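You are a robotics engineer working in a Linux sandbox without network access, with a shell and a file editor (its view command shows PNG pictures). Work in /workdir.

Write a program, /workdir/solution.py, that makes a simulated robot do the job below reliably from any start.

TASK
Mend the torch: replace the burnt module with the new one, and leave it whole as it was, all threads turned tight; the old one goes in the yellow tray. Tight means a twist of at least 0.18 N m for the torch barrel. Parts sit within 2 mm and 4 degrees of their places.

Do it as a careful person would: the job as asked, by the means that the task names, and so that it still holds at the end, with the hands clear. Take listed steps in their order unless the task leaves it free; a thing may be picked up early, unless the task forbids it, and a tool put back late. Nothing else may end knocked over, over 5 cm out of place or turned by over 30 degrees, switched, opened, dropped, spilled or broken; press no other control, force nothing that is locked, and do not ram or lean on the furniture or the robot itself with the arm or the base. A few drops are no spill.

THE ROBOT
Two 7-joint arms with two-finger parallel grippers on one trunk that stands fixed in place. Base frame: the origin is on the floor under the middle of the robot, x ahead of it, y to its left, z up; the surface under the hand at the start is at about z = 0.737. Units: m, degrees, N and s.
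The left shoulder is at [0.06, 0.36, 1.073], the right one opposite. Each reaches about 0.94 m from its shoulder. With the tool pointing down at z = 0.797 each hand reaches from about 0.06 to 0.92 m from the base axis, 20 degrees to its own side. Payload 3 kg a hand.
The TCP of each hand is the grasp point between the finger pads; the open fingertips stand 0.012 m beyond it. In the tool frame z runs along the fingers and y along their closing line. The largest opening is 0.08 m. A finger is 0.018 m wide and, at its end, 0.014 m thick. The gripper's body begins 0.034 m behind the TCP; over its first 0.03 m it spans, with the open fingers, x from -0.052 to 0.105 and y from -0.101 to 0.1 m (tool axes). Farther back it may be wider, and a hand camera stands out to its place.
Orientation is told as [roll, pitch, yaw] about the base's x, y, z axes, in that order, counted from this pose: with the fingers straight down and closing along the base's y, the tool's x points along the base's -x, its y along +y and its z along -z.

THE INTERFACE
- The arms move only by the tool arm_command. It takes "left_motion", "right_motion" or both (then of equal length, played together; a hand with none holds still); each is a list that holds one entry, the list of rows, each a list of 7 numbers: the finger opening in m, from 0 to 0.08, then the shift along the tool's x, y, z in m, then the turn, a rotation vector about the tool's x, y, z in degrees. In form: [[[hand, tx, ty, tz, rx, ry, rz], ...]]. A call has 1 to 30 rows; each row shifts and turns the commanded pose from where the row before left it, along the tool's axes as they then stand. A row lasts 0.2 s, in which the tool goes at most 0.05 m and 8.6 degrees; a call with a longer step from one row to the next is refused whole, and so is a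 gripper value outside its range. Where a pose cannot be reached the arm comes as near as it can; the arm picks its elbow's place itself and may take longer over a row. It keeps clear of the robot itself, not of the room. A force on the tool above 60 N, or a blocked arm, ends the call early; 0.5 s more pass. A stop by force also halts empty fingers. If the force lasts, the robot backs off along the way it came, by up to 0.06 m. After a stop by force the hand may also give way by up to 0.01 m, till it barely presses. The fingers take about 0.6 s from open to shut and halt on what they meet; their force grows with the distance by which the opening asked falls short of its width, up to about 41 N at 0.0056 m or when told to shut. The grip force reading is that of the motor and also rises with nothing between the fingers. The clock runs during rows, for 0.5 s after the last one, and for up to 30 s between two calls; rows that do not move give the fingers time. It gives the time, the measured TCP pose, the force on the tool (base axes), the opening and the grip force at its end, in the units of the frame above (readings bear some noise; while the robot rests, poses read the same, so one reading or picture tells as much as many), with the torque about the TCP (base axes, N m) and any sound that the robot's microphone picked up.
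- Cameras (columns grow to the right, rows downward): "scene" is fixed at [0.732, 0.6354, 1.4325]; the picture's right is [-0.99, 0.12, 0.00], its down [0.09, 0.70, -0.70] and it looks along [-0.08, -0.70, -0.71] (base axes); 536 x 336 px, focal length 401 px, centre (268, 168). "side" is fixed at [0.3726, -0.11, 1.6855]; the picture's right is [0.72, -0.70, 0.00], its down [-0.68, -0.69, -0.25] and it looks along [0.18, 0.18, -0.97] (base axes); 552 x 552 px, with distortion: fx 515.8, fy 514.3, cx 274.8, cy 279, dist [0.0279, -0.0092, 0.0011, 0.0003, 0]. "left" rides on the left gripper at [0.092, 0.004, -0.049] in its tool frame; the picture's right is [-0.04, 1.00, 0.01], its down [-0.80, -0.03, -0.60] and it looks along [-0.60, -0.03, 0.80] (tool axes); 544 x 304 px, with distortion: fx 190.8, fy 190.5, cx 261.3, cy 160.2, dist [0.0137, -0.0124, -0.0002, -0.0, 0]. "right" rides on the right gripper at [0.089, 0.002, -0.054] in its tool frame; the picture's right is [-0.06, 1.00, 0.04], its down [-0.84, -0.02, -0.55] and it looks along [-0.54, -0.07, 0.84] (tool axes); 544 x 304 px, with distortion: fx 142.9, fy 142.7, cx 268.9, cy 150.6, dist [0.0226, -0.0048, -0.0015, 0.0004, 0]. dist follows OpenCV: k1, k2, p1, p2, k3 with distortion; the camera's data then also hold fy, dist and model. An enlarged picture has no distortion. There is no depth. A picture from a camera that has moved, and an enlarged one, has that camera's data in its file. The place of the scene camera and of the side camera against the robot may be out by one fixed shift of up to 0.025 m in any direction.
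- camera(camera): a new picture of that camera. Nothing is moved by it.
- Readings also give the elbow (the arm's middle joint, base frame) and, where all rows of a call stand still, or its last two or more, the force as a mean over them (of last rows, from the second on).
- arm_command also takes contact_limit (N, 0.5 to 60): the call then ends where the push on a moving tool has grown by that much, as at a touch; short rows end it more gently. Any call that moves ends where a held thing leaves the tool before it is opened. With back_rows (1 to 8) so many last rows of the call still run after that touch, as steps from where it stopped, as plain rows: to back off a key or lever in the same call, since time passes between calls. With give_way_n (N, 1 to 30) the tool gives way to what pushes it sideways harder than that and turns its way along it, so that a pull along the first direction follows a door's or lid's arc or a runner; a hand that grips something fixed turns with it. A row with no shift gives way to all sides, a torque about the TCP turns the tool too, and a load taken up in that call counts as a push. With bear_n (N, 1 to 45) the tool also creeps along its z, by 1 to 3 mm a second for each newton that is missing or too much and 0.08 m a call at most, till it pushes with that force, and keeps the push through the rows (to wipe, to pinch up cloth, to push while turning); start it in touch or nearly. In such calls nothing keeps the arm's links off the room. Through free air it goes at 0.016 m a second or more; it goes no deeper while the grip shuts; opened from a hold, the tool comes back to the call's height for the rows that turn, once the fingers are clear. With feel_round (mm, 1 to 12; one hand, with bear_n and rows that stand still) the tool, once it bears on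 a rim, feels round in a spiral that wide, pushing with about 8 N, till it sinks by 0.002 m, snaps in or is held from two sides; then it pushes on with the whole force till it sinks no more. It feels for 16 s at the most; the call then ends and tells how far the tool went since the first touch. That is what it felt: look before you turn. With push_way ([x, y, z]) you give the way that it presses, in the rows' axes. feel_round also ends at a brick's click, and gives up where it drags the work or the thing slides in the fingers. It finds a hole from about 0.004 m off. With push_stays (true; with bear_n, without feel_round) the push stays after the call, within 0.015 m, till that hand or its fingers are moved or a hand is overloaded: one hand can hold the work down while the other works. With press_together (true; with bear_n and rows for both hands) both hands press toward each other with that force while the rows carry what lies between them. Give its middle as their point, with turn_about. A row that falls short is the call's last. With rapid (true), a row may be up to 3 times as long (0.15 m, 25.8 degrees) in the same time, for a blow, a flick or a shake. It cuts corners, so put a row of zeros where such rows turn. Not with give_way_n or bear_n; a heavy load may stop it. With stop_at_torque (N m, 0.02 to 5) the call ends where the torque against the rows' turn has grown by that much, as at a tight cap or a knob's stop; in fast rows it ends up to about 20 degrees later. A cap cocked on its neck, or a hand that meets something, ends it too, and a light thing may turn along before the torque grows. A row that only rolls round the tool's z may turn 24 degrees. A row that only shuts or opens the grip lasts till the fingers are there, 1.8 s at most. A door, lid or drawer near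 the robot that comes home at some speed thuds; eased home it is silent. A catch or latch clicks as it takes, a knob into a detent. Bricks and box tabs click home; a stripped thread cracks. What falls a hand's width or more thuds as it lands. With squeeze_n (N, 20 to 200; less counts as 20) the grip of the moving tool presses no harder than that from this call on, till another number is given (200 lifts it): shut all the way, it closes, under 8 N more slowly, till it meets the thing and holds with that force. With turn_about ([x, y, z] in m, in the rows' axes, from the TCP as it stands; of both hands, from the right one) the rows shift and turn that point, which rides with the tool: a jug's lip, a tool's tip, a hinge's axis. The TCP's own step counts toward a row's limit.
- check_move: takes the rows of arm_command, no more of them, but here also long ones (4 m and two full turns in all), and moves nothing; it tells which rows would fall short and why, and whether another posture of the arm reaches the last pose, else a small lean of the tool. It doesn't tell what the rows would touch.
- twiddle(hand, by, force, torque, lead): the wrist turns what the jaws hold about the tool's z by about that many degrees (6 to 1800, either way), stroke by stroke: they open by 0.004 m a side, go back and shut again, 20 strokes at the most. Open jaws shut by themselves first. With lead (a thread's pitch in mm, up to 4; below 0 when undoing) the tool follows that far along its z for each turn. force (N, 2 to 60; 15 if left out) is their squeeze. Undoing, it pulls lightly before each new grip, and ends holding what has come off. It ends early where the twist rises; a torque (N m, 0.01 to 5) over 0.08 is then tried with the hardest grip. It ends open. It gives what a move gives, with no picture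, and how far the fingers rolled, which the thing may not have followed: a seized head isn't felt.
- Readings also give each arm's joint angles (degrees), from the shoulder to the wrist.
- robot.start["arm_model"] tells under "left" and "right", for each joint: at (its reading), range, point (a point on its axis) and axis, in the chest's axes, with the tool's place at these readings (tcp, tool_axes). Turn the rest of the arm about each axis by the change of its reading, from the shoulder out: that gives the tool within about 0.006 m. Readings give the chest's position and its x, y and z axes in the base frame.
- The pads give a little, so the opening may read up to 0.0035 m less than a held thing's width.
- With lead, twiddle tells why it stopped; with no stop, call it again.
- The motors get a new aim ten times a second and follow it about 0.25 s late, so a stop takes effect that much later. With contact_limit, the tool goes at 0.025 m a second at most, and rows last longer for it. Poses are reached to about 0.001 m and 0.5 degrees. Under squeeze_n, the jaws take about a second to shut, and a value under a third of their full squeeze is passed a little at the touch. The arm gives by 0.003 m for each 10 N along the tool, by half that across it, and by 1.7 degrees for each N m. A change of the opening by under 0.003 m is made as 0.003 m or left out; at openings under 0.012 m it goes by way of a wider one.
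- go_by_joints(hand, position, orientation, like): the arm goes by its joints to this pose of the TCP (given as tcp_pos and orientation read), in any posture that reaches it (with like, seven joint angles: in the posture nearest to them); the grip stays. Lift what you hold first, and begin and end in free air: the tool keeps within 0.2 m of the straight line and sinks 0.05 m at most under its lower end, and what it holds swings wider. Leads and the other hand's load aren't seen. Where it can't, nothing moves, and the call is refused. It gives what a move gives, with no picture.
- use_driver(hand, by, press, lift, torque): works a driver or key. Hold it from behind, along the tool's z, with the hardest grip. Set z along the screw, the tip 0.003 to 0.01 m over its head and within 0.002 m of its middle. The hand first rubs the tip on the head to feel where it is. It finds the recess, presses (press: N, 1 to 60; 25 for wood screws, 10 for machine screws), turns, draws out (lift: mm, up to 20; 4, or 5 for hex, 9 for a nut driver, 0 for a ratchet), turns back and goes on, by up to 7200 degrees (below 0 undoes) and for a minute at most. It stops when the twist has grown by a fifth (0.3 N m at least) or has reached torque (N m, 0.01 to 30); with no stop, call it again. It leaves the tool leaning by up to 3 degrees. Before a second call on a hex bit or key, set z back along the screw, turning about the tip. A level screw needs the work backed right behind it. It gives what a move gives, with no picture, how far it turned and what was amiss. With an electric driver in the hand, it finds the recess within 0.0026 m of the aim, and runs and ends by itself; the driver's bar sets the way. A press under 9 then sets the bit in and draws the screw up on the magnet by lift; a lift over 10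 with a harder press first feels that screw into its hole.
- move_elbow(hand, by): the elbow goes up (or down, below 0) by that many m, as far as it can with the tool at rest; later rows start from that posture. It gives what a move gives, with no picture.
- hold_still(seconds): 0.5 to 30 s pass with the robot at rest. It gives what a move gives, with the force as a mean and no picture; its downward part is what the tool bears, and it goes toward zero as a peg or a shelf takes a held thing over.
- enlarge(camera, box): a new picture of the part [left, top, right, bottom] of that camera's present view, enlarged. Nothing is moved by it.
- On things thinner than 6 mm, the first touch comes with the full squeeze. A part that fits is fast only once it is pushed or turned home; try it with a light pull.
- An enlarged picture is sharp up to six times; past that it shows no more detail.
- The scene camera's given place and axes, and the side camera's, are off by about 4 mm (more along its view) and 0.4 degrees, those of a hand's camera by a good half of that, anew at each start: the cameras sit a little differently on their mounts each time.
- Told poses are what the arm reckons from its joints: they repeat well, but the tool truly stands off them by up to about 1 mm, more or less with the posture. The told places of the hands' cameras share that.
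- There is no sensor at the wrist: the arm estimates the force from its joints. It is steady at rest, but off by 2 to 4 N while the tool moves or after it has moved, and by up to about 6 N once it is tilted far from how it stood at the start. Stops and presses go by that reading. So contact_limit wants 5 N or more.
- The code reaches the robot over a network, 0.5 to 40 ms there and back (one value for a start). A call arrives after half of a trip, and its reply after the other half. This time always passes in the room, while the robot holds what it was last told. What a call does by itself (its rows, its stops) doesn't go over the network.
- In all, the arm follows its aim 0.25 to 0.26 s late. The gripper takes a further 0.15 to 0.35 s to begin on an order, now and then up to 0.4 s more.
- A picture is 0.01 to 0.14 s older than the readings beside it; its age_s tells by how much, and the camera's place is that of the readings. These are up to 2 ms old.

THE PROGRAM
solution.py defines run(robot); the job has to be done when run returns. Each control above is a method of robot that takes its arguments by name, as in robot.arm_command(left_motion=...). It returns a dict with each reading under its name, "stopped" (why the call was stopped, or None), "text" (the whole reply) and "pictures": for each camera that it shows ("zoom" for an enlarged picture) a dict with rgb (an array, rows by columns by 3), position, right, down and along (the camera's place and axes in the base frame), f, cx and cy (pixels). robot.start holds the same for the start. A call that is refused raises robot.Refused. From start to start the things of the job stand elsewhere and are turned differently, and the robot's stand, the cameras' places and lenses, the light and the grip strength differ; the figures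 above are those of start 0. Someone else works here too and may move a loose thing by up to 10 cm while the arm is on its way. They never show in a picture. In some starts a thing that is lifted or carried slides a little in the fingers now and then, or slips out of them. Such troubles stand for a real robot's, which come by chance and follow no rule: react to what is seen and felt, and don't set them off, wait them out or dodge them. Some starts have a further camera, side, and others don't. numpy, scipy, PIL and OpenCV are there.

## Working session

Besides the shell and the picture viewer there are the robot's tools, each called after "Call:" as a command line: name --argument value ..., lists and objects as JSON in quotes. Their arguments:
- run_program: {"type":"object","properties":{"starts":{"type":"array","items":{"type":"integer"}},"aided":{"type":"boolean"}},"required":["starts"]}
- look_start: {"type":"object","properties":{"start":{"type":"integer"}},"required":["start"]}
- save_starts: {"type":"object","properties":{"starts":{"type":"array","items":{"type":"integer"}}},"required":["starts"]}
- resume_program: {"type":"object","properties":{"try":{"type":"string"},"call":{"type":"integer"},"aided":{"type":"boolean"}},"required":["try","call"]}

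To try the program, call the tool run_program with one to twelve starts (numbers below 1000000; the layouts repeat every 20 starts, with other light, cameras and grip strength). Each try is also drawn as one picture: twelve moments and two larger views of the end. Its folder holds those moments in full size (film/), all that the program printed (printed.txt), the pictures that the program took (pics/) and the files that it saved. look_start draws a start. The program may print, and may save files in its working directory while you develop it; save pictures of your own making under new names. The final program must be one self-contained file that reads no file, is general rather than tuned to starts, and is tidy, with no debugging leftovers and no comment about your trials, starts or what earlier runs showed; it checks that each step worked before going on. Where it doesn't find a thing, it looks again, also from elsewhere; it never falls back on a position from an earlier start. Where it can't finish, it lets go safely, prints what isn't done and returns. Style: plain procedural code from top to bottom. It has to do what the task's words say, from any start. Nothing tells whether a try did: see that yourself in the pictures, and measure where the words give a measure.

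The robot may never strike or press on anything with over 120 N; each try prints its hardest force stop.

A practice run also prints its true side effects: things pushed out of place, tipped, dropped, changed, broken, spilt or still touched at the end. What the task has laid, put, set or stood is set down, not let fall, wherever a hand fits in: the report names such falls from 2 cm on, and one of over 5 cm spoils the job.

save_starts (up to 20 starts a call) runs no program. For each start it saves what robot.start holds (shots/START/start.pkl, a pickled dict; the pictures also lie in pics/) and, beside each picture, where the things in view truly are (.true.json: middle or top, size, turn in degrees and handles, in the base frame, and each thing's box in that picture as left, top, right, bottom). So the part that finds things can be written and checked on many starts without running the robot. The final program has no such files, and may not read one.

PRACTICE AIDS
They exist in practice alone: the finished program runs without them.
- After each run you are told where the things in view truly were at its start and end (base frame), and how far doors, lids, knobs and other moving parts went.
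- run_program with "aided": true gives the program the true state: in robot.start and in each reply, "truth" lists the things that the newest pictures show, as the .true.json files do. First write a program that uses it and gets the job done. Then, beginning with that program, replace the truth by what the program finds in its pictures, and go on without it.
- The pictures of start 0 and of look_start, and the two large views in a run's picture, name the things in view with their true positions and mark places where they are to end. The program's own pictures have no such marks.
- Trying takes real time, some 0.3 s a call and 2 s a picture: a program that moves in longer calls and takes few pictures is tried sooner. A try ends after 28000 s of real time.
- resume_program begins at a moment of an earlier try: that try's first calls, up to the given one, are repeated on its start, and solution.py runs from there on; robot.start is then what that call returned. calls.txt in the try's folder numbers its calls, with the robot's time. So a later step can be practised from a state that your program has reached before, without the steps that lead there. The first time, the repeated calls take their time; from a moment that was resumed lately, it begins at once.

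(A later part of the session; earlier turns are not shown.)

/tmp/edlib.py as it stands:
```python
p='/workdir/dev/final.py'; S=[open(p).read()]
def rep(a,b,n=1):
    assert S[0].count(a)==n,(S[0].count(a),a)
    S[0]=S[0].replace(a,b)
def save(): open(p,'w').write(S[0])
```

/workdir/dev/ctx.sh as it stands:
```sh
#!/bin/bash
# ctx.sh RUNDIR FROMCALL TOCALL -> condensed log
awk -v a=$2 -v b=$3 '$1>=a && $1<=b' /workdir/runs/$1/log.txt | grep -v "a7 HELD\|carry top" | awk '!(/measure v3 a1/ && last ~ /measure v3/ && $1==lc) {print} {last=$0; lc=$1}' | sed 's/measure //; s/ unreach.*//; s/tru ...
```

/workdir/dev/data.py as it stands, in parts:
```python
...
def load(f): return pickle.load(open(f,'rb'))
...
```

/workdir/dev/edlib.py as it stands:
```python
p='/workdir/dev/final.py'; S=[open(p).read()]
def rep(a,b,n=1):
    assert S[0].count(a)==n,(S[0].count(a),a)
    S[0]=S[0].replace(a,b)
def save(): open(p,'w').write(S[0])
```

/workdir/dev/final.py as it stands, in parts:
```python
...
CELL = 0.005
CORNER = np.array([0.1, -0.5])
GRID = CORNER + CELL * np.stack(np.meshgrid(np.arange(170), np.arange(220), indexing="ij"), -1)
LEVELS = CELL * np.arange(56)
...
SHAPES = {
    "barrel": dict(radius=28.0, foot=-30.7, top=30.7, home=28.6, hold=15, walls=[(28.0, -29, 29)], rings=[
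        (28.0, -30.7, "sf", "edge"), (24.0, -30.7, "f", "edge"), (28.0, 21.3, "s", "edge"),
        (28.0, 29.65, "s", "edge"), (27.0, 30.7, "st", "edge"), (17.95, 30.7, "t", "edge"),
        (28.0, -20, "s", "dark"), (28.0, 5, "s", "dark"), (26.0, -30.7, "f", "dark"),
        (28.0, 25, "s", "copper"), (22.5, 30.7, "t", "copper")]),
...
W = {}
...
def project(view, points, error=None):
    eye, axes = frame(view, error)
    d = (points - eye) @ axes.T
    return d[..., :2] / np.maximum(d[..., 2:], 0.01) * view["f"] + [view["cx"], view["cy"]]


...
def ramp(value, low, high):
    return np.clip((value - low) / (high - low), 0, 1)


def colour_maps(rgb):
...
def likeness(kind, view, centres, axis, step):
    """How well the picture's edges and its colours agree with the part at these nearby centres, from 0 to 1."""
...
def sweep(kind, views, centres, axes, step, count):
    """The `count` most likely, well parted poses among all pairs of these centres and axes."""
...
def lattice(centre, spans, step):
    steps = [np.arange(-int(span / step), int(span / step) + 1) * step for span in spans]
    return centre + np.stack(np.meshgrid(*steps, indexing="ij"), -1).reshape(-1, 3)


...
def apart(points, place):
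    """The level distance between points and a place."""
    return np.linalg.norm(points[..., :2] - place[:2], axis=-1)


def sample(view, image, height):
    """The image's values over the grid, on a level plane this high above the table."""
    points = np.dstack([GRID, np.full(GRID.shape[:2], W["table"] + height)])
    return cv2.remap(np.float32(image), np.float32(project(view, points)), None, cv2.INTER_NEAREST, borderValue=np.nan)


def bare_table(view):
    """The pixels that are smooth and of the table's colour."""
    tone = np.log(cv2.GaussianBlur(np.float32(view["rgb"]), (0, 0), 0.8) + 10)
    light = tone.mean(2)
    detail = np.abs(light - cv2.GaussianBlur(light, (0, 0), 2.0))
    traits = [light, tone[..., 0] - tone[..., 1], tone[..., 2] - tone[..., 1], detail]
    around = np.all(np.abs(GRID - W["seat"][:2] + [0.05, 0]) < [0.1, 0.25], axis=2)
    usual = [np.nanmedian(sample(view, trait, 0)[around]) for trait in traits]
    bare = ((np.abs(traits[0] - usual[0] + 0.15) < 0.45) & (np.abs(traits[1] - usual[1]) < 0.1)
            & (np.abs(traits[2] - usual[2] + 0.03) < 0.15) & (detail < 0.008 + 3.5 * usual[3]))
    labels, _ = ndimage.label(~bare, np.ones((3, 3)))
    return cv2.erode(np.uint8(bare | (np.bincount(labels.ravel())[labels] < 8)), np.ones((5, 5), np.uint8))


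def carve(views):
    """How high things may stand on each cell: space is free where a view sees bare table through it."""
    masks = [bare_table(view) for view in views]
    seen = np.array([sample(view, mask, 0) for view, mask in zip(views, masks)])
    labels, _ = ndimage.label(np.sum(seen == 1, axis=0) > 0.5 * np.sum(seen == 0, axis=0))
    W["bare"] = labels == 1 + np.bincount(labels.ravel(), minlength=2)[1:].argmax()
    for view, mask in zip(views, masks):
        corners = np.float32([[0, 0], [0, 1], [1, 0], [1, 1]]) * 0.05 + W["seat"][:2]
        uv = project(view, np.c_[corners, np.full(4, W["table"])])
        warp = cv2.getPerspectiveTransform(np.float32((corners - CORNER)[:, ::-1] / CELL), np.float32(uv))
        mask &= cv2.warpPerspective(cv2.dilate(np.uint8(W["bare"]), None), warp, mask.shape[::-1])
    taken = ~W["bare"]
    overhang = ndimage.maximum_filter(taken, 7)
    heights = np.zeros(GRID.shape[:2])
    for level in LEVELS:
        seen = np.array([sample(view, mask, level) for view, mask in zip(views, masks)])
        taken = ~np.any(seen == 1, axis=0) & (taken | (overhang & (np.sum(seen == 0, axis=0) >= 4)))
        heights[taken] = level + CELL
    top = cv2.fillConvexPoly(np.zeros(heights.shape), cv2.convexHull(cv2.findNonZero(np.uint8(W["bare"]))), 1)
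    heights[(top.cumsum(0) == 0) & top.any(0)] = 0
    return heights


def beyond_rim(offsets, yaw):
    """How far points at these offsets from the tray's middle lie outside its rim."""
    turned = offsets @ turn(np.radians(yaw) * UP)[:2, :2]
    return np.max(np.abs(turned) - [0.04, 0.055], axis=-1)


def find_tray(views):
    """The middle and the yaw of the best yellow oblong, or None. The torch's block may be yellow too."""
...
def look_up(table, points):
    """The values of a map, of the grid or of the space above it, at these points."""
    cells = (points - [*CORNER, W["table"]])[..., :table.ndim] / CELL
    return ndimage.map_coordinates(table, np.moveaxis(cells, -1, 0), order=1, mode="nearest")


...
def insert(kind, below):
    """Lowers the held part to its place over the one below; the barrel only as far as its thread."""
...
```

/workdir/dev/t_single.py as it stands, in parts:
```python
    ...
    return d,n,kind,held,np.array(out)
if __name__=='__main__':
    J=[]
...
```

View /workdir/dev/m2.png

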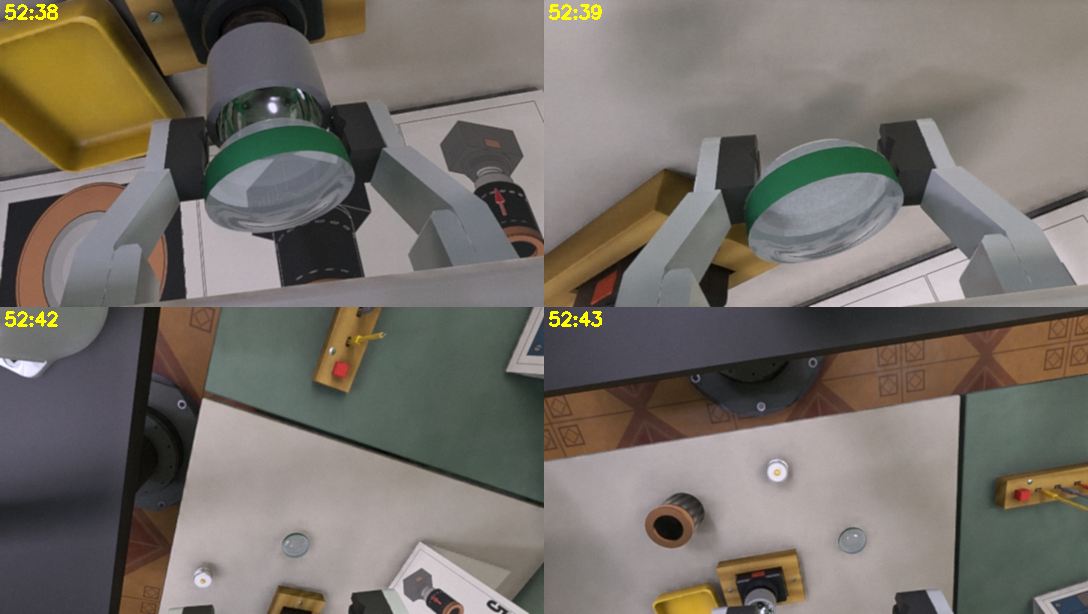

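```bash
cd /workdir && dev/ctx.sh 037_start57 200 229; grep "find_tray" runs/037_start57/log.txt | sed 's/np.float64//' | cut -c1-5,13-17,27-112 | head -12; echo; dev/ctx.sh 037_start55 276 283; grep "v3 a1 barrel" runs/037_start55/log.txt | cut -c1-130 | sed -n '3p;5p;7p'; echo; dev/ctx.sh 037_start61 230 238; python3 - <<'E'
import pickle,glob
last=None
for f in sorted(glob.glob('/workdir/runs/037_start56/p*.pkl')):
    z=pickle.load(open(f,'rb')); j=z['truth'].get('tea jar',{}).get('centre')
    if j!=last: print(f[-8:],j,z['pose'].round(3))
    last=j
E
grep "best_pose" runs/037_start56/log.txt | cut -c1-100 | head -4
```

```text
 202 p045 v1 a1 burnt module sup 0.69 at [448.9 60.4 59.6] tilt 0.3 home [1.0 -0.1 -0.9] | err [0.9 -0.6 1.0] tt 0 
 204 p046 v1 a1 burnt module sup 0.72 at [448.7 60.4 60.2] tilt 0.7 home [0.8 -0.2 -0.3] | err [0.7 -0.6 1.6] tt 0 
 206 p046 shut_on burnt module dw -1.0 
 208 p047 v1 a1 HELD burnt module sup 0.81 at [448.1 61.3 90.1] tilt 0.5 home [0.1 0.7 29.6] | err [0.1 0.3 1.5] tt 0 
 208 p047 check_hold in hand [1.2 -0.1 8.5] lean 0.3 
 210 p047 best_pose burnt module [419.0 -151.0 27.0] [0.0 0.0 -126.0]
 212 p048 find_tray {'centre': array([ 0.4 , -0.14]), 'yaw': -36, 'support': (0.4705677023936945)} true [[0.418, -0.147, 0.744], 146.0] 
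 214 p048 best_pose burnt module [401.0 -141.0 27.0] [0.0 0.0 -36.0]
 216 p049 find_tray {'centre': array([ 0.415, -0.145]), 'yaw': 54, 'support': (0.814294124800984)} true [[0.418, -0.147, 0.744], 146.0] 
 218 p049 best_pose burnt module [414.0 -146.0 27.0] [0.0 0.0 -126.0]
 220 p050 find_tray None true [[0.418, -0.147, 0.744], 146.0] 
 222 p050 best_pose burnt module [414.0 -146.0 27.0] [0.0 0.0 -126.0]
 224 p051 find_tray {'centre': array([ 0.4 , -0.14]), 'yaw': -30, 'support': (0.4952091880947531)} true [[0.418, -0.147, 0.744], 146.0] 
 226 p051 best_pose burnt module [401.0 -141.0 27.0] [0.0 0.0 -30.0]
 228 p052 find_tray {'centre': array([ 0.415, -0.145]), 'yaw': 54, 'support': (0.8289183830894784)} true [[0.418, -0.147, 0.744], 146.0] 
 228 p052 PRINT Trouble: the burnt module did not get into the tray
  65 p020  {'centre': array([ 0.42, -0.15]), 'yaw': 54, 'support': (0.7715329809114622)} true [[
 212 p048  {'centre': array([ 0.4 , -0.14]), 'yaw': -36, 'support': (0.4705677023936945)} true [
 216 p049  {'centre': array([ 0.415, -0.145]), 'yaw': 54, 'support': (0.814294124800984)} true [
 220 p050  None true [[0.418, -0.147, 0.744], 146.0] 
 224 p051  {'centre': array([ 0.4 , -0.14]), 'yaw': -30, 'support': (0.4952091880947531)} true [
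 228 p052  {'centre': array([ 0.415, -0.145]), 'yaw': 54, 'support': (0.8289183830894784)} true 
 264 p061  {'centre': array([ 0.42, -0.15]), 'yaw': 54, 'support': (0.7783255716536016)} true [[
 314 p077  {'centre': array([ 0.43, -0.16]), 'yaw': -36, 'support': (0.49707026494885265)} true 
 318 p078  {'centre': array([ 0.42, -0.15]), 'yaw': 54, 'support': (0.8747243853883959)} true [[
 322 p079  None true [[0.418, -0.147, 0.744], 146.0] 
 326 p080  {'centre': array([ 0.43, -0.16]), 'yaw': -36, 'support': (0.5045023919846792)} true [
 330 p081  {'centre': array([ 0.42, -0.15]), 'yaw': 54, 'support': (0.8707966588656207)} true [[

 278 p067 v3 a1 optics sup 0.89 at [509.1 137.3 72.5] tilt 0.3 home [-1.1 -0.5 -0.5] | err [0.1 0.3 0.9] tt 0 
 280 p067 best_pose barrel [391.0 137.0 44.0] [0.0 0.0 -10.0]
 282 p068 v1 a1 barrel sup 0.10 at [400.4 149.9 31.4] tilt 0.4 | err [13.4 -70.1 3.7] tt 0 
 282 p068 PRINT Trouble: the barrel is not where it was
 150  206.2 p035 measure v3 a1 barrel sup 0.79 at [391.4 137.3 28.6] tilt 0.2 | err [0.4 -0.7 0.9] true tilt 0 
 319  448.4 p080 measure v3 a1 barrel sup 0.01 at [407.7 153.1 18.5] tilt 0.4 | err [21.7 -82.9 -9.2] true tilt 0 
 336  478.8 p086 measure v3 a1 barrel sup 0.68 at [386.0 236.1 29.2] tilt 0.2 | err [-0.0 0.1 1.6] true tilt 0 

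 230 p055 best_pose new module [495.0 -77.0 24.0] [0.0 0.0 -185.0]
 234 p055 elbow [162.9, -42.7, -105.4, 105.9, -44.5, 68.0, -112.3] None
 235 p056 v1 a1 new module sup 0.87 at [495.2 -77.7 14.2] tilt 0.0 | err [0.2 0.3 0.6] tt 0 
 237 p056 STOP row 17 (left hand): the force on the tool changed by as much as  [0.4961, -0.0782, 0.7802] [0.0, 0.5, 175.0] [-0.5, 1.4, -0.2]
 237 p056 PRINT Trouble: the fingers did not get round the new module
p001.pkl [0.505, 0.285, 0.795] [ 0.66   0.239  1.076  0.2   20.2   -5.   ]
p039.pkl [0.517, 0.309, 0.795] [  0.422   0.217   0.784  -0.2     0.    -39.9  ]
p040.pkl [0.521, 0.312, 0.795] [ 0.422  0.217  0.84   0.1    0.    25.2  ]
 133  168.9 p031 best_pose barrel [322.0 57.0 42.0] [0.0 -0.0 -20.0] unreach 0 
 151  192.0 p035 best_pose optics [441.0 77.0 75.0] [0.0 0.0 -20.0] unreach 0 
 161  205.0 p038 best_pose optics [421.0 217.0 15.0] [0.0 -0.0 -40.0] unreach 0 
 177  225.8 p042 best_pose burnt module [441.0 77.0 65.0] [0.0 0.0 -20.0] unreach 0 
```

```bash
cd /workdir && python3 - <<'E'
import pickle,cv2,numpy as np,glob,sys
sys.path.insert(0,'dev'); import final as F
def L(r,n):
    z=pickle.load(open(f'runs/{r}/p{n:03d}.pkl','rb')); z['rgb']=cv2.imdecode(z['png'],-1); return z
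ims=[L('037_start57',50)['rgb'],L('037_start57',51)['rgb']]
z=L('037_start56',14); F.W.update(z['W']); m=F.bare_table(z); im=z['rgb'].copy(); ims.append(im); im2=im.copy(); im2[m==0]=im2[m==0]*[1,0.5,0.5]; ims.append(im2)
ims=[cv2.resize(i,(544,304)) for i in ims]
out=np.vstack([np.hstack(ims[:2]),np.hstack(ims[2:])])
mp=pickle.load(open(sorted(glob.glob('runs/037_start56/map*'))[0],'rb'))
h=cv2.applyColorMap(np.uint8(np.clip(mp['ground']/0.15,0,1)*255),cv2.COLORMAP_JET)[::-1,::-1,::-1]
mp2=pickle.load(open(sorted(glob.glob('runs/037_start61/map*'))[0],'rb'))
h2=cv2.applyColorMap(np.uint8(np.clip(mp2['ground']/0.15,0,1)*255),cv2.COLORMAP_JET)[::-1,::-1,::-1]
out=np.vstack([out,np.hstack([cv2.resize(k[30:],(544,346),interpolation=0) for k in (h,h2)])])
cv2.imwrite('dev/m2.png',out[...,::-1]); print(mp['truth']['tea jar'])
E
```

```text
{'name': 'tea jar', 'centre': [0.505, 0.285, 0.795], 'size': [0.072, 0.072, 0.101], 'yaw': -177.0, 'tilt': 0, 'foot_top_z': [0.744, 0.846]}
```

View /workdir/dev/m2.png

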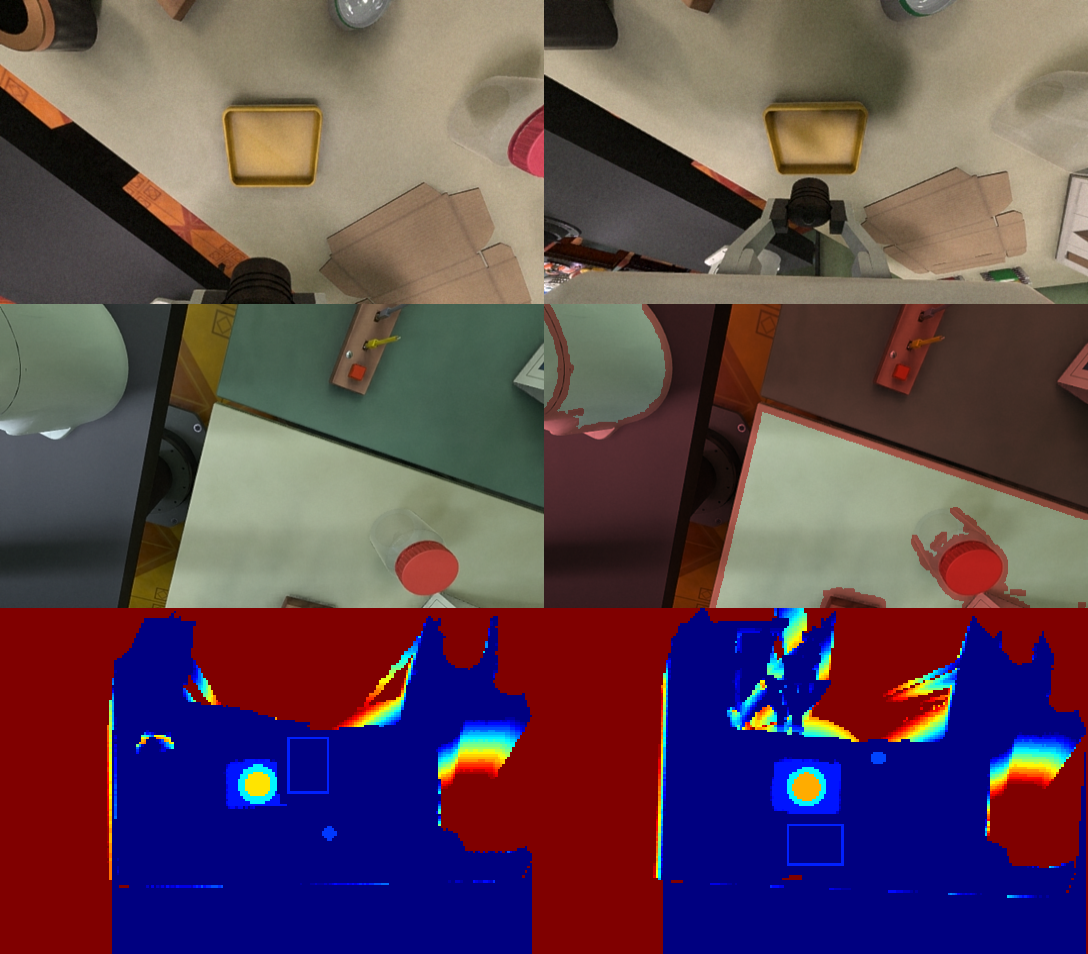

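```bash
cd /workdir && cat > dev/lib2.py <<'E'
import pickle,cv2,numpy as np,glob,sys,re,os
sys.path.insert(0,'/workdir/dev'); import final as F
def L(r,n):
    z=pickle.load(open(f'/workdir/runs/{r}/p{n:03d}.pkl','rb')); z['rgb']=cv2.imdecode(z['png'],-1); return z
def runs(*pre): return [os.path.basename(d) for p in pre for d in sorted(glob.glob(f'/workdir/runs/{p}_start*')) if os.path.exists(d+'/log.txt')]
def tray_looks(r):
    """(pic, is_survey)"""
    out=[];prev=0
    for l in open(f'/workdir/runs/{r}/log.txt'):
        m=re.match(r'\s*\d+\s+[\d.]+ p(\d+) (\w+)',l)
        if m:
            n=int(m[1])
            if m[2]=='find_tray': out.append((n,n-prev>=9))
            prev=n
    return out
def survey(r,n):
    v=[L(r,k) for k in range(n-8,n+1)]; F.W.update(v[-1]['W']); return v
E
python3 - <<'E'
import sys; sys.path.insert(0,'dev')
from lib2 import *
v=survey('037_start52',48); F.carve(v); t=np.array(v[-1]['truth']['torch lens']['centre'])
print('bare',F.look_up(np.float32(F.W['bare']),t[None]))
print(F.sweep('lens',v,F.lattice(t,[.01,.01,0],.0025),[F.UP],.0025,1))
for w in v: print([np.round(x,2) for x in F.likeness('lens',w,t[None],F.UP,.0025)],end=' ')
names={}
R=runs('026','027','028','029','030','032','033','037'); print(len(R))
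for r in R:
    for k,o in L(r,20)['truth'].items(): names.setdefault(k,[]).append(o)
for k,o in names.items():
    if 'box' not in k and 'wire' not in k and 'torch' not in k: print(k,len(o),{a:b for a,b in o[0].items() if a!='name'})
E
```

```text
bare [0.]
[(array([0.404, 0.144, 0.741]), array([0., 0., 1.]), np.float32(0.37958837))]
[array([0.82]), array([0.3])] [array([0.8]), array([0.3])] [array([0.73]), array([0.3])] [array([0.72]), array([0.3])] [array([0.]), array([1.])] [array([0.79]), array([0.81])] [array([0.14]), array([1.])] [array([0.8]), array([0.32])] [array([0.76]), array([0.3])] 41
new module 41 {'centre': [0.316, -0.109, 0.762], 'size': [0.031, 0.031, 0.03], 'yaw': 145.0, 'tilt': 0, 'foot_top_z': [0.747, 0.777]}
burnt module 41 {'centre': [0.44, 0.043, 0.811], 'size': [0.031, 0.031, 0.03], 'yaw': -95.0, 'tilt': 0, 'foot_top_z': [0.796, 0.826]}
yellow tray 41 {'top': [0.442, -0.125, 0.751], 'size': [0.104, 0.088, 0.023], 'yaw': 131.0, 'centre': [0.442, -0.125, 0.759], 'tilt': 0, 'foot_top_z': [0.747, 0.77]}
leaflet 41 {'centre': [0.697, 0.001, 0.88], 'size': [0.42, 0.193, 0.265], 'yaw': -100.0, 'tilt': 0, 'foot_top_z': [0.747, 1.013]}
red lock peg 41 {'centre': [0.399, 0.411, 0.769], 'size': [0.014, 0.014, 0.031], 'yaw': -95.0, 'tilt': 0, 'foot_top_z': [0.754, 0.785]}
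tumbler 25 {'centre': [0.586, 0.504, 0.793], 'size': [0.08, 0.078, 0.092], 'yaw': 122.0, 'tilt': 0, 'foot_top_z': [0.747, 0.839]}
tea jar 17 {'centre': [0.818, -0.153, 0.797], 'size': [0.072, 0.072, 0.101], 'yaw': 144.0, 'tilt': 0, 'foot_top_z': [0.746, 0.848]}
green tea tin 6 {'centre': [0.746, 0.379, 0.787], 'size': [0.074, 0.074, 0.109], 'yaw': 143.0, 'tilt': 0, 'foot_top_z': [0.732, 0.841]}
green vacuum flask 5 {'centre': [0.464, 0.455, 0.849], 'size': [0.115, 0.112, 0.23], 'yaw': -142.0, 'tilt': 0, 'foot_top_z': [0.734, 0.964]}
plastic cup 4 {'centre': [0.637, 0.3, 0.8], 'size': [0.08, 0.078, 0.13], 'yaw': 115.0, 'tilt': 0, 'foot_top_z': [0.734, 0.865]}
```

```bash
cd /workdir && cat > dev/t_map.py <<'E'
import sys; sys.path.insert(0,'/workdir/dev')
from lib2 import *
from scipy import ndimage
def evaluate(carve,R,draw=None):
    ims=[];miss=[];ph=[];lf=[]
    for r in R:
        n=tray_looks(r)[0][0]; v=survey(r,n); T=v[-1]['truth']; h=carve(v); S=F.W['seat']; d=F.GRID-S[:2]
        work=(np.abs(d[...,0]+.04)<.16)&(np.abs(d[...,1])<.3); known=(F.apart(F.GRID,S)<.1)|(F.apart(F.GRID,np.array(T['yellow tray']['centre']))<.09)|(F.apart(F.GRID,np.array(T['new module']['centre']))<.04)
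        im=cv2.applyColorMap(np.uint8(np.clip(h/0.15,0,1)*255),cv2.COLORMAP_JET)
        for k in ('tumbler','tea jar','green tea tin','green vacuum flask','plastic cup'):
            if k in T:
                c=np.array(T[k]['centre']); a=F.apart(F.GRID,c); known|=a<T[k]['size'][0]/2+.03; im[np.abs(a-T[k]['size'][0]/2)<.002]=255
                if abs(c[1]-S[1])<.34 and c[0]-S[0]<.2:
                    cov=(ndimage.maximum_filter(h,5)[a<.033]>min(T[k]['size'][2]-.03,.1)).mean()
                    if cov<.9: miss.append(f'{r[1:3]}_{r[9:]} {k[:7]} {cov:.1f}')
        o=T['leaflet']; y=np.radians(o['yaw']); q=(F.GRID-o['centre'][:2]); u=q@[np.cos(y),np.sin(y)]; w=q@[-np.sin(y),np.cos(y)]+o['size'][1]/2
        known|=(w>-.02)&(np.abs(u)<.25); leaf=(np.abs(u)<.2)&(w>.03)&(w<.12); cov=(ndimage.maximum_filter(h,5)[leaf]>(w*1.37-.04)[leaf]).mean()
        if cov<.9: lf.append(f'{r[1:3]}_{r[9:]} {cov:.1f}')
        ph.append(int(((h>.04)&work&~known&(d[...,0]>-.14)).sum()))
        i,j=np.int32((S[:2]-F.CORNER)/F.CELL); im=np.ascontiguousarray(im[i-45:i+50,j-80:j+80][::-1,::-1]); cv2.putText(im,r[1:3]+'_'+r[9:],(2,90),0,.35,(255,255,255)); ims.append(cv2.resize(im,(176,104),interpolation=0))
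    print(' missed',miss,'\n leaflet',lf,'\n phantom cells',sorted(ph)[-8:],'median',np.median(ph))
    if draw:
        ims+=[ims[0]*0]*(-len(ims)%6); cv2.imwrite(draw,np.vstack([np.hstack(ims[k:k+6]) for k in range(0,len(ims),6)]))
R=runs('026','027','028','029','030','032','033','037')
if __name__=='__main__': evaluate(F.carve,R,'/workdir/dev/m2.png')
E
time python3 dev/t_map.py
```

```text
 missed ['26_36 tea jar 0.3', '32_2 plastic 0.0', '32_6 tumbler 0.3', '32_9 tumbler 0.0', '33_43 tumbler 0.8', '33_46 tumbler 0.0', '33_49 tumbler 0.1', '33_50 tumbler 0.7', '33_50 tea jar 0.3', '37_56 tea jar 0.3', '37_57 tea jar 0.4'] 
 leaflet ['32_7 0.8', '33_43 0.8', '33_46 0.8', '37_61 0.8'] 
 phantom cells [104, 104, 108, 110, 110, 116, 162, 171] median 52.0
real	0m29.180s
user	0m28.803s
sys	0m0.497s
```

View /workdir/dev/m2.png

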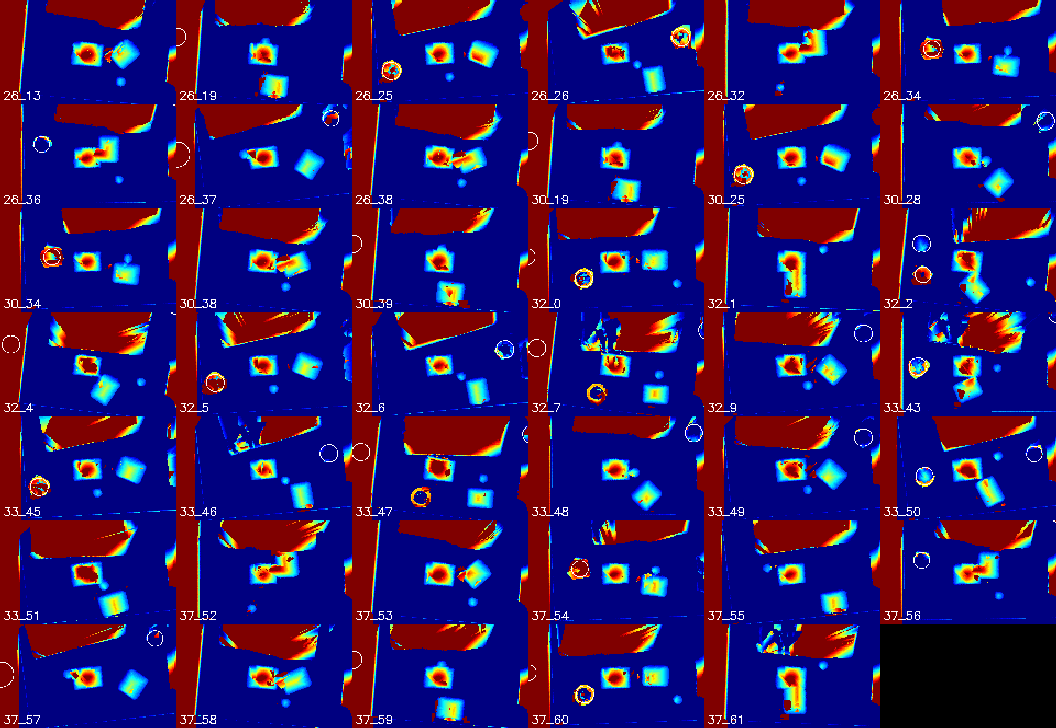

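```bash
cd /workdir && python3 - <<'E'
import sys; sys.path.insert(0,'dev')
from lib2 import *
rows=[]
for r,k in (('033_start46','tumbler'),('033_start49','tumbler'),('032_start2','plastic cup')):
    v=survey(r,20); c=np.array(v[-1]['truth'][k]['centre']); a=[];b=[]
    for w in v:
        uv=F.project(w,c)
        if (uv>0).all() and (uv<w['rgb'].shape[1::-1]).all():
            m=F.bare_table(w); im=w['rgb'].copy(); im[m==0]=im[m==0]*[1,.6,.6]
            a.append(cv2.getRectSubPix(w['rgb'],(170,150),tuple(uv))); b.append(cv2.getRectSubPix(im,(170,150),tuple(uv)))
    print(r,len(a),w['rgb'].shape,w['f'])
    a=(a+[a[0]*0]*3)[:3]; b=(b+[b[0]*0]*3)[:3]; rows.append(np.hstack(a+b))
cv2.imwrite('dev/m2.png',np.vstack(rows)[...,::-1])
E
```

```text
033_start46 3 (307, 544, 3) 309.5
033_start49 3 (307, 544, 3) 308.5
032_start2 3 (307, 544, 3) 300.2
```

View /workdir/dev/m2.png

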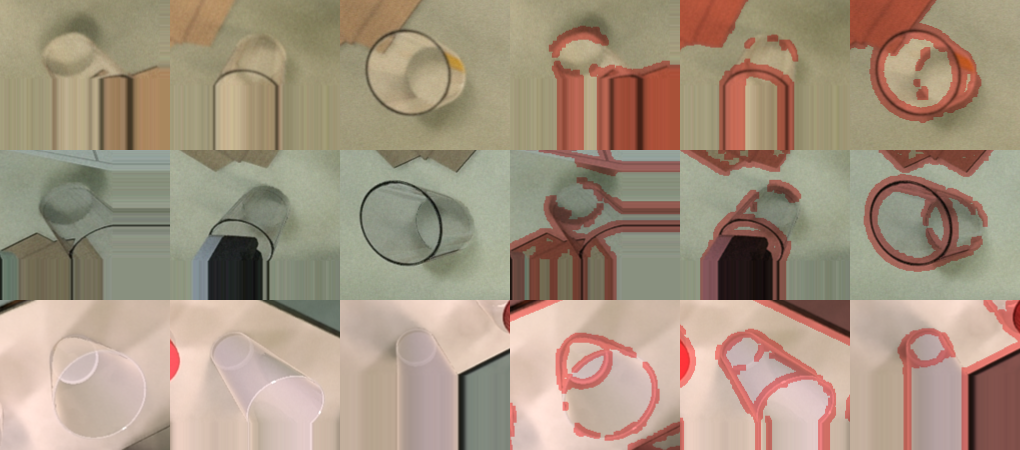

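```bash
cd /workdir && cat > dev/t_rim.py <<'E'
import sys; sys.path.insert(0,'/workdir/dev')
from lib2 import *
from t_map import R
F.SHAPES['rim']=dict(radius=37.5,walls=[],rings=[(37.5,0,'t','edge')])
tr=[];fa=[];cover=[]
for r in R[int(sys.argv[1])::2]:
    v=survey(r,tray_looks(r)[0][0]); T=v[-1]['truth']; S=F.W['seat']; t=F.W['table']
    cs=F.lattice(np.array([S[0]-.02,S[1],t+.11]),[.22,.38,.026],.005)
    P=F.sweep('rim',v,cs,[F.UP],.005,40); obs=[]
    for k in ('tumbler','tea jar','green tea tin','plastic cup'):
        if k in T:
            c=np.array([*T[k]['centre'][:2],T[k]['foot_top_z'][1]]); obs.append(c)
            if abs(c[1]-S[1])<.36 and c[0]-S[0]<.2:
                n=sum(((F.project(w,c)>0)&(F.project(w,c)<w['rgb'].shape[1::-1])).all() for w in v)
                s=F.sweep('rim',v,F.lattice(c,[.006]*3,.005),[F.UP],.005,1); tr.append(f"{k[-3:]}{n}:{s[0][2] if s else 0:.2f}")
    o=T['leaflet']; y=np.radians(o['yaw'])
    f=[(round(float(s),2)) for c,a,s in P if all(F.apart(c,q)>.04 for q in obs) and (c[:2]-o['centre'][:2])@[-np.sin(y),np.cos(y)]+o['size'][1]/2<.04]
    fa.append(max(f+[0]))
print(sorted(tr)); print(sorted(fa))
if sys.argv[1]=='0':
    g=F.lattice(np.array([S[0],S[1],t+.1]),[.21,.41,0],.05); print(sum(((F.project(w,g)>0)&(F.project(w,g)<w['rgb'].shape[1::-1])).all(1) for w in v).reshape(9,-1)[::-1,::-1])
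E
time (python3 dev/t_rim.py 0 & python3 dev/t_rim.py 1; wait)
```

```text
['jar1:0.45', 'jar1:0.52', 'ler0:0.00', 'ler1:0.32', 'ler1:0.84', 'ler2:0.57', 'ler3:0.77', 'ler4:0.97', 'ler5:0.96', 'ler5:0.97', 'tin4:0.56']
[0.58, 0.61, 0.62, 0.62, 0.63, 0.63, 0.63, 0.65, 0.65, 0.66, 0.66, 0.66, 0.67, 0.67, 0.67, 0.67, 0.69, 0.69, 0.69, 0.7, 0.97]
[[0 0 0 2 1 1 1 2 3 2 2 2 3 2 1 1 1]
 [0 0 2 2 1 1 2 3 3 2 3 4 3 2 2 2 1]
 [0 1 2 2 2 2 3 3 3 3 4 4 3 2 2 2 2]
 [1 2 2 2 2 2 3 4 3 4 4 3 3 2 2 2 1]
 [1 2 2 2 3 4 3 5 5 4 4 3 4 2 2 2 1]
 [1 3 3 4 5 5 4 5 6 6 5 6 5 3 3 2 2]
 [2 3 3 4 5 5 4 6 6 6 6 5 4 4 2 2 2]
 [1 2 4 4 4 5 5 6 6 6 5 5 4 3 2 2 2]
 [0 1 3 3 3 3 4 4 5 6 5 5 4 3 2 2 2]]
['cup2:0.47', 'jar1:0.17', 'jar1:0.20', 'jar2:0.51', 'jar5:0.67', 'ler1:0.30', 'ler1:0.30', 'ler1:0.32', 'ler2:0.92', 'ler3:0.89', 'ler4:0.75', 'ler4:0.94', 'ler4:0.95', 'ler5:0.95', 'ler5:0.97', 'tin3:0.55', 'tin4:0.59']
[0.61, 0.62, 0.62, 0.62, 0.63, 0.63, 0.64, 0.64, 0.64, 0.65, 0.65, 0.65, 0.65, 0.66, 0.66, 0.66, 0.67, 0.69, 0.71, 0.96]
real	0m27.928s
user	0m53.636s
sys	0m1.000s
```

```bash
cd /workdir && cat > dev/t_map2.py <<'E'
import sys; sys.path.insert(0,'/workdir/dev')
from t_map import *
from final import W,GRID,CELL,CORNER,LEVELS,sample,project,bare_table
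def make(k,op,leak):
  def carve(views):
    masks = [cv2.morphologyEx(bare_table(view),cv2.MORPH_OPEN,cv2.getStructuringElement(cv2.MORPH_ELLIPSE,(op,op))) for view in views]
    seen = np.array([sample(view, mask, 0) for view, mask in zip(views, masks)])
    b=np.sum(seen == 1, axis=0) > 0.5 * np.sum(seen == 0, axis=0)
    labels, _ = ndimage.label(ndimage.binary_opening(b,iterations=leak) if leak else b)
    W["bare"] = labels == 1 + np.bincount(labels.ravel(), minlength=2)[1:].argmax()
    ms=[]
    for view, mask in zip(views, masks):
        corners = np.float32([[0, 0], [0, 1], [1, 0], [1, 1]]) * 0.05 + W["seat"][:2]
        uv = project(view, np.c_[corners, np.full(4, W["table"])])
        warp = cv2.getPerspectiveTransform(np.float32((corners - CORNER)[:, ::-1] / CELL), np.float32(uv))
        a,b=[cv2.warpPerspective(f(np.uint8(W["bare"]), None), warp, mask.shape[::-1]) for f in (cv2.dilate,cv2.erode)]
        ms.append(np.where(mask,a,-1.0*b))
    taken = ~W["bare"]
    heights = np.zeros(GRID.shape[:2])
    for level in LEVELS:
        seen = np.array([sample(view, mask, level) for view, mask in zip(views, ms)])
        taken = ~np.any(seen == 1, axis=0) & (taken | ((np.sum(seen == -1, axis=0) >= k)&(level<.14)))
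        heights[taken] = level + CELL
    top = cv2.fillConvexPoly(np.zeros(heights.shape), cv2.convexHull(cv2.findNonZero(np.uint8(W["bare"]))), 1)
    heights[(top.cumsum(0) == 0) & top.any(0)] = 0
    return heights
  return carve
for a in sys.argv[1:]:
    p=eval(a); evaluate(make(*p),R,f'/workdir/dev/m_{"_".join(map(str,p))}.png'); print('^',p,flush=True)
E
(python3 dev/t_map2.py 2,1,0 2,15,0 > /tmp/a.txt & python3 dev/t_map2.py 2,25,0 1,15,0 > /tmp/b.txt; wait; cat /tmp/a.txt /tmp/b.txt); cp dev/m_2_15_0.png dev/m2.png
```

```text
 missed ['26_26 tumbler 0.8', '32_2 plastic 0.3', '32_6 tumbler 0.5', '32_9 tumbler 0.5', '33_43 tumbler 0.8', '33_46 tumbler 0.4', '33_50 tea jar 0.9'] 
 leaflet ['32_7 0.8', '33_43 0.8', '33_46 0.8', '37_61 0.8'] 
 phantom cells [100, 101, 104, 104, 104, 110, 161, 168] median 52.0
^ (2, 1, 0)
 missed ['32_2 plastic 0.3', '33_46 tumbler 0.4', '33_50 tea jar 0.7'] 
 leaflet [] 
 phantom cells [101, 104, 104, 104, 110, 177, 178, 1945] median 52.0
^ (2, 15, 0)
 missed ['33_46 tumbler 0.5', '33_50 tea jar 0.8'] 
 leaflet [] 
 phantom cells [104, 104, 104, 110, 191, 199, 1215, 1945] median 52.0
^ (2, 25, 0)
 missed ['32_2 plastic 0.9'] 
 leaflet [] 
 phantom cells [107, 109, 109, 120, 122, 211, 234, 1945] median 61.0
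^ (1, 15, 0)
```

View /workdir/dev/m2.png

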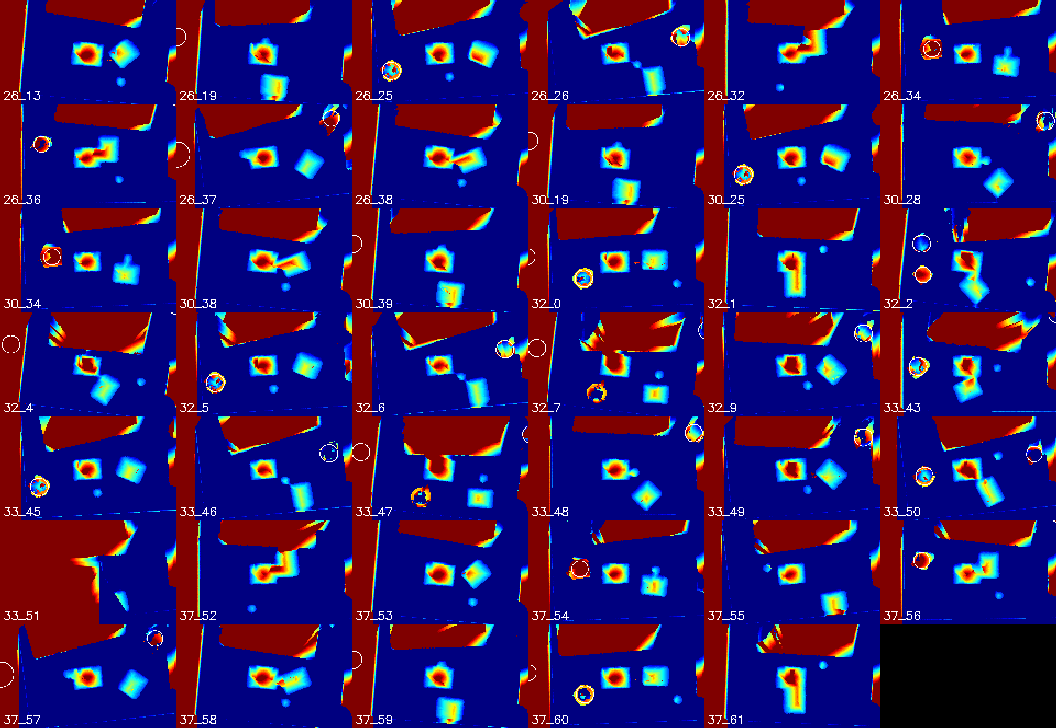

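```bash
cd /workdir && python3 - <<'E'
import sys; sys.path.insert(0,'/workdir/dev')
from edlib import *
rep('''    """The pixels that are smooth and of the table's colour."""''','''    """The pixels in broad patches that are smooth and of the table's colour."""''')
rep('''    return cv2.erode(np.uint8(bare | (np.bincount(labels.ravel())[labels] < 8)), np.ones((5, 5), np.uint8))
''','''    bare = np.uint8(bare | (np.bincount(labels.ravel())[labels] < 8))
    bare = cv2.morphologyEx(bare, cv2.MORPH_OPEN, cv2.getStructuringElement(cv2.MORPH_ELLIPSE, (15, 15)))
    return cv2.erode(bare, np.ones((5, 5), np.uint8))
''')
rep('''    """How high things may stand on each cell: space is free where a view sees bare table through it."""
''','''    """How high things may stand on each cell: space is free where a view sees bare table through it.

    Above free space only that counts which hides bare table, as the rim or the lid of a glass does."""
''')
rep('''    W["bare"] = labels == 1 + np.bincount(labels.ravel(), minlength=2)[1:].argmax()
    for view, mask in zip(views, masks):
        corners = np.float32([[0, 0], [0, 1], [1, 0], [1, 1]]) * 0.05 + W["seat"][:2]
''','''    areas = np.bincount(labels.ravel())[labels] * (labels > 0)
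    W["bare"] = areas > 0.15 * areas.max()
    if not W["bare"].any():
        raise RuntimeError("the table was not made out")
    corners = np.float32([[0, 0], [0, 1], [1, 0], [1, 1]]) * 0.05 + W["seat"][:2]
    for k, view in enumerate(views):
''')
rep('''        mask &= cv2.warpPerspective(cv2.dilate(np.uint8(W["bare"]), None), warp, mask.shape[::-1])
    taken = ~W["bare"]
    overhang = ndimage.maximum_filter(taken, 7)
''','''        maybe_bare, surely_bare = (cv2.warpPerspective(change(np.uint8(W["bare"]), None), warp, masks[k].shape[::-1])
                                   for change in (cv2.dilate, cv2.erode))
        masks[k] = np.where(masks[k], maybe_bare, -1.0 * surely_bare)
    taken = ~W["bare"]
''')
rep('''(taken | (overhang & (np.sum(seen == 0, axis=0) >= 4)))''','''(taken | (np.any(seen == -1, axis=0) & (level < 0.14)))''')
save()
E
python3 dev/t_map.py
cat > dev/t_tray.py <<'E'
import sys; sys.path.insert(0,'/workdir/dev')
from lib2 import *
from final import W,GRID,sample,colour_maps,apart,beyond_rim,ramp
R=runs('026','027','028','029','030','032','033','037')
def find(views,wi,band):
    seen = np.array([sample(view, 2 * colour_maps(view["rgb"])["yellow"] - 1, 0.012) for view in views])
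    yellow = np.nansum(seen, axis=0) / np.maximum(np.isfinite(seen).sum(0), 1) * (apart(GRID, W["seat"]) > 0.072)
    fits = []
    for yaw in range(-120, 60, 6):
        beyond = beyond_rim(GRID[:41, :41] - GRID[20, 20], yaw)
        inside, outside = ramp(beyond, 0, -0.008)*np.where(beyond>-band,1,wi), ramp(beyond, 0, 0.008) * (beyond < 0.02)
        score = cv2.filter2D(yellow, -1, (inside / inside.sum() - outside / outside.sum()) / 2)
        fits.append((score.max(), yaw, score.argmax()))
    score, yaw, cell = max(fits)
    return dict(centre=GRID.reshape(-1, 2)[cell], yaw=yaw, support=score)
data=[]
for r in R:
    for n,s in tray_looks(r)[:12 if '57' in r else 3]: data.append((r,n,survey(r,n) if s else [L(r,n)]))
for p in eval(sys.argv[1]):
    res=[]
    for r,n,v in data:
        W.update(v[-1]['W']); f=find(v,*p) if p else F.find_tray(v) or dict(centre=np.zeros(2),yaw=0,support=0); T=v[-1]['truth']['yellow tray']
        res.append((round(float(f['support']),2),round(1000*apart(f['centre'],np.array(T['centre']))),int((f['yaw']-T['yaw'])%180-90),r[1:3]+r[8:],n))
    print(p,len(res),'bad',sum(e>9 or abs(a)>15 for s,e,a,*_ in res),sorted(res)[:5],[x for x in res if x[1]>9][:3])
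E
python3 dev/t_tray.py "[(1,.01),(.2,.012),(.1,.01),(0.05,.008)]"
```

```text
 missed ['32_2 plastic 0.9'] 
 leaflet [] 
 phantom cells [105, 107, 109, 109, 120, 122, 198, 226] median 53.0
(1, 0.01) 112 bad 31 [(0.28, 152, -56, '32t4', 20), (0.28, 184, -11, '32t6', 20), (0.28, 187, 34, '37t57', 20), (0.28, 187, 34, '37t57', 61), (0.28, 197, -46, '30t28', 20)] [(0.73, 15, 88, '26t37', 62), (0.37, 22, -77, '30t19', 20), (0.6, 400, 23, '30t25', 20)]
(0.2, 0.012) 112 bad 24 [(0.26, 187, 34, '37t57', 61), (0.27, 150, -56, '32t4', 20), (0.27, 184, -11, '32t6', 20), (0.27, 186, 34, '37t57', 20), (0.27, 193, -46, '30t28', 20)] [(0.36, 22, -89, '30t19', 20), (0.27, 193, -46, '30t28', 20), (0.66, 403, 7, '30t34', 20)]
(0.1, 0.01) 112 bad 25 [(0.26, 196, -16, '33t51', 20), (0.26, 196, -11, '32t6', 20), (0.27, 187, 34, '37t57', 20), (0.27, 187, 34, '37t57', 61), (0.27, 193, -46, '30t28', 20)] [(0.37, 17, -89, '30t19', 20), (0.27, 193, -46, '30t28', 20), (0.65, 403, 7, '30t34', 20)]
(0.05, 0.008) 112 bad 21 [(0.25, 191, 64, '37t57', 20), (0.25, 195, 79, '32t6', 20), (0.25, 231, 10, '37t57', 61), (0.26, 193, -46, '30t28', 20), (0.26, 196, -16, '33t51', 20)] [(0.37, 19, -89, '30t19', 20), (0.26, 193, -46, '30t28', 20), (0.62, 403, 7, '30t34', 20)]
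```

View /workdir/dev/m2.png

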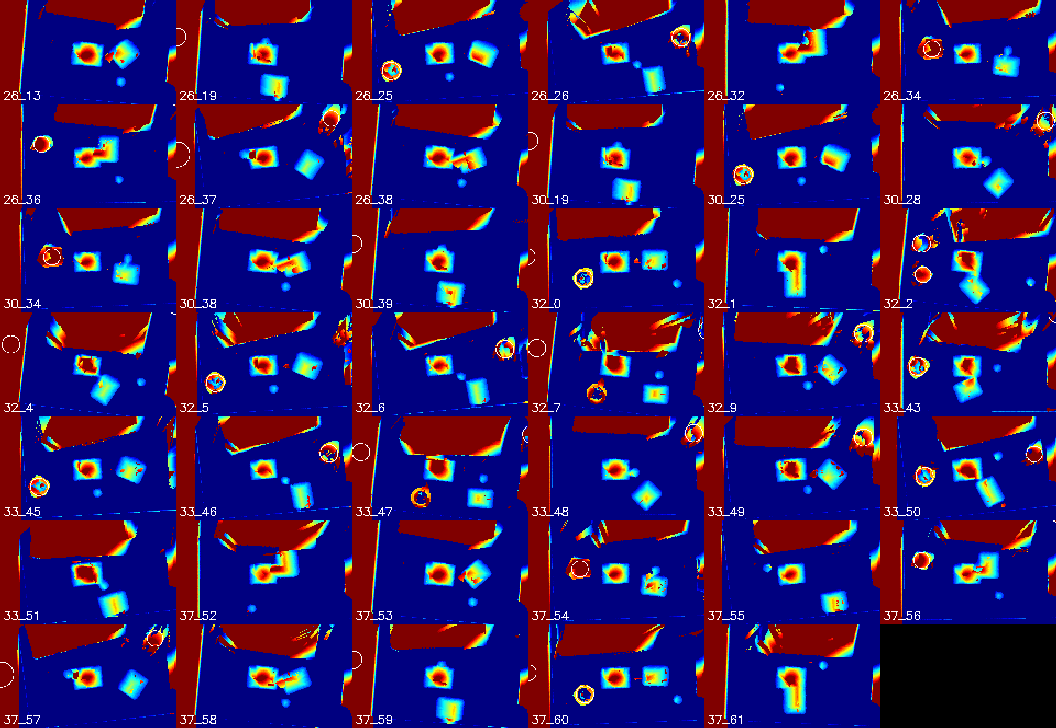

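```bash
cd /workdir && sed -i "s/out.append((n,n-prev>=9))/out.append((n,L(r,n)['W']['held'] is None))/" dev/lib2.py && python3 dev/t_tray.py "[(1,.01),(.2,.012),(.1,.01),(0.05,.008)]"
```

```text
(1, 0.01) 112 bad 13 [(0.38, 18, -2, '37t57', 79), (0.4, 19, -86, '37t57', 50), (0.47, 19, 88, '37t57', 48), (0.5, 18, 88, '37t57', 77), (0.5, 18, 88, '37t57', 80)] [(0.73, 15, 88, '26t37', 62), (0.75, 11, -90, '32t1', 20), (0.75, 11, -90, '32t1', 50)]
(0.2, 0.012) 112 bad 10 [(0.5, 4, -2, '37t57', 50), (0.5, 11, -2, '37t57', 79), (0.54, 19, 88, '37t57', 48), (0.55, 14, 88, '37t57', 77), (0.56, 4, -2, '37t57', 51)] [(0.7, 11, -90, '32t1', 20), (0.7, 11, -90, '32t1', 50), (0.7, 11, -90, '32t1', 77)]
(0.1, 0.01) 112 bad 10 [(0.55, 6, -84, '37t61', 65), (0.57, 4, -2, '37t57', 79), (0.58, 4, -2, '37t57', 50), (0.59, 11, -2, '37t57', 48), (0.61, 6, -84, '37t61', 20)] [(0.64, 12, -90, '32t1', 20), (0.64, 12, -90, '32t1', 77), (0.59, 11, -2, '37t57', 48)]
(0.05, 0.008) 112 bad 7 [(0.54, 8, -90, '37t61', 65), (0.59, 8, -90, '37t61', 20), (0.6, 4, -2, '37t57', 79), (0.6, 5, 0, '32t1', 20), (0.6, 5, 0, '32t1', 77)] [(0.6, 11, -78, '32t1', 50), (0.63, 11, -2, '37t57', 48), (0.64, 11, -2, '37t57', 51)]
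```

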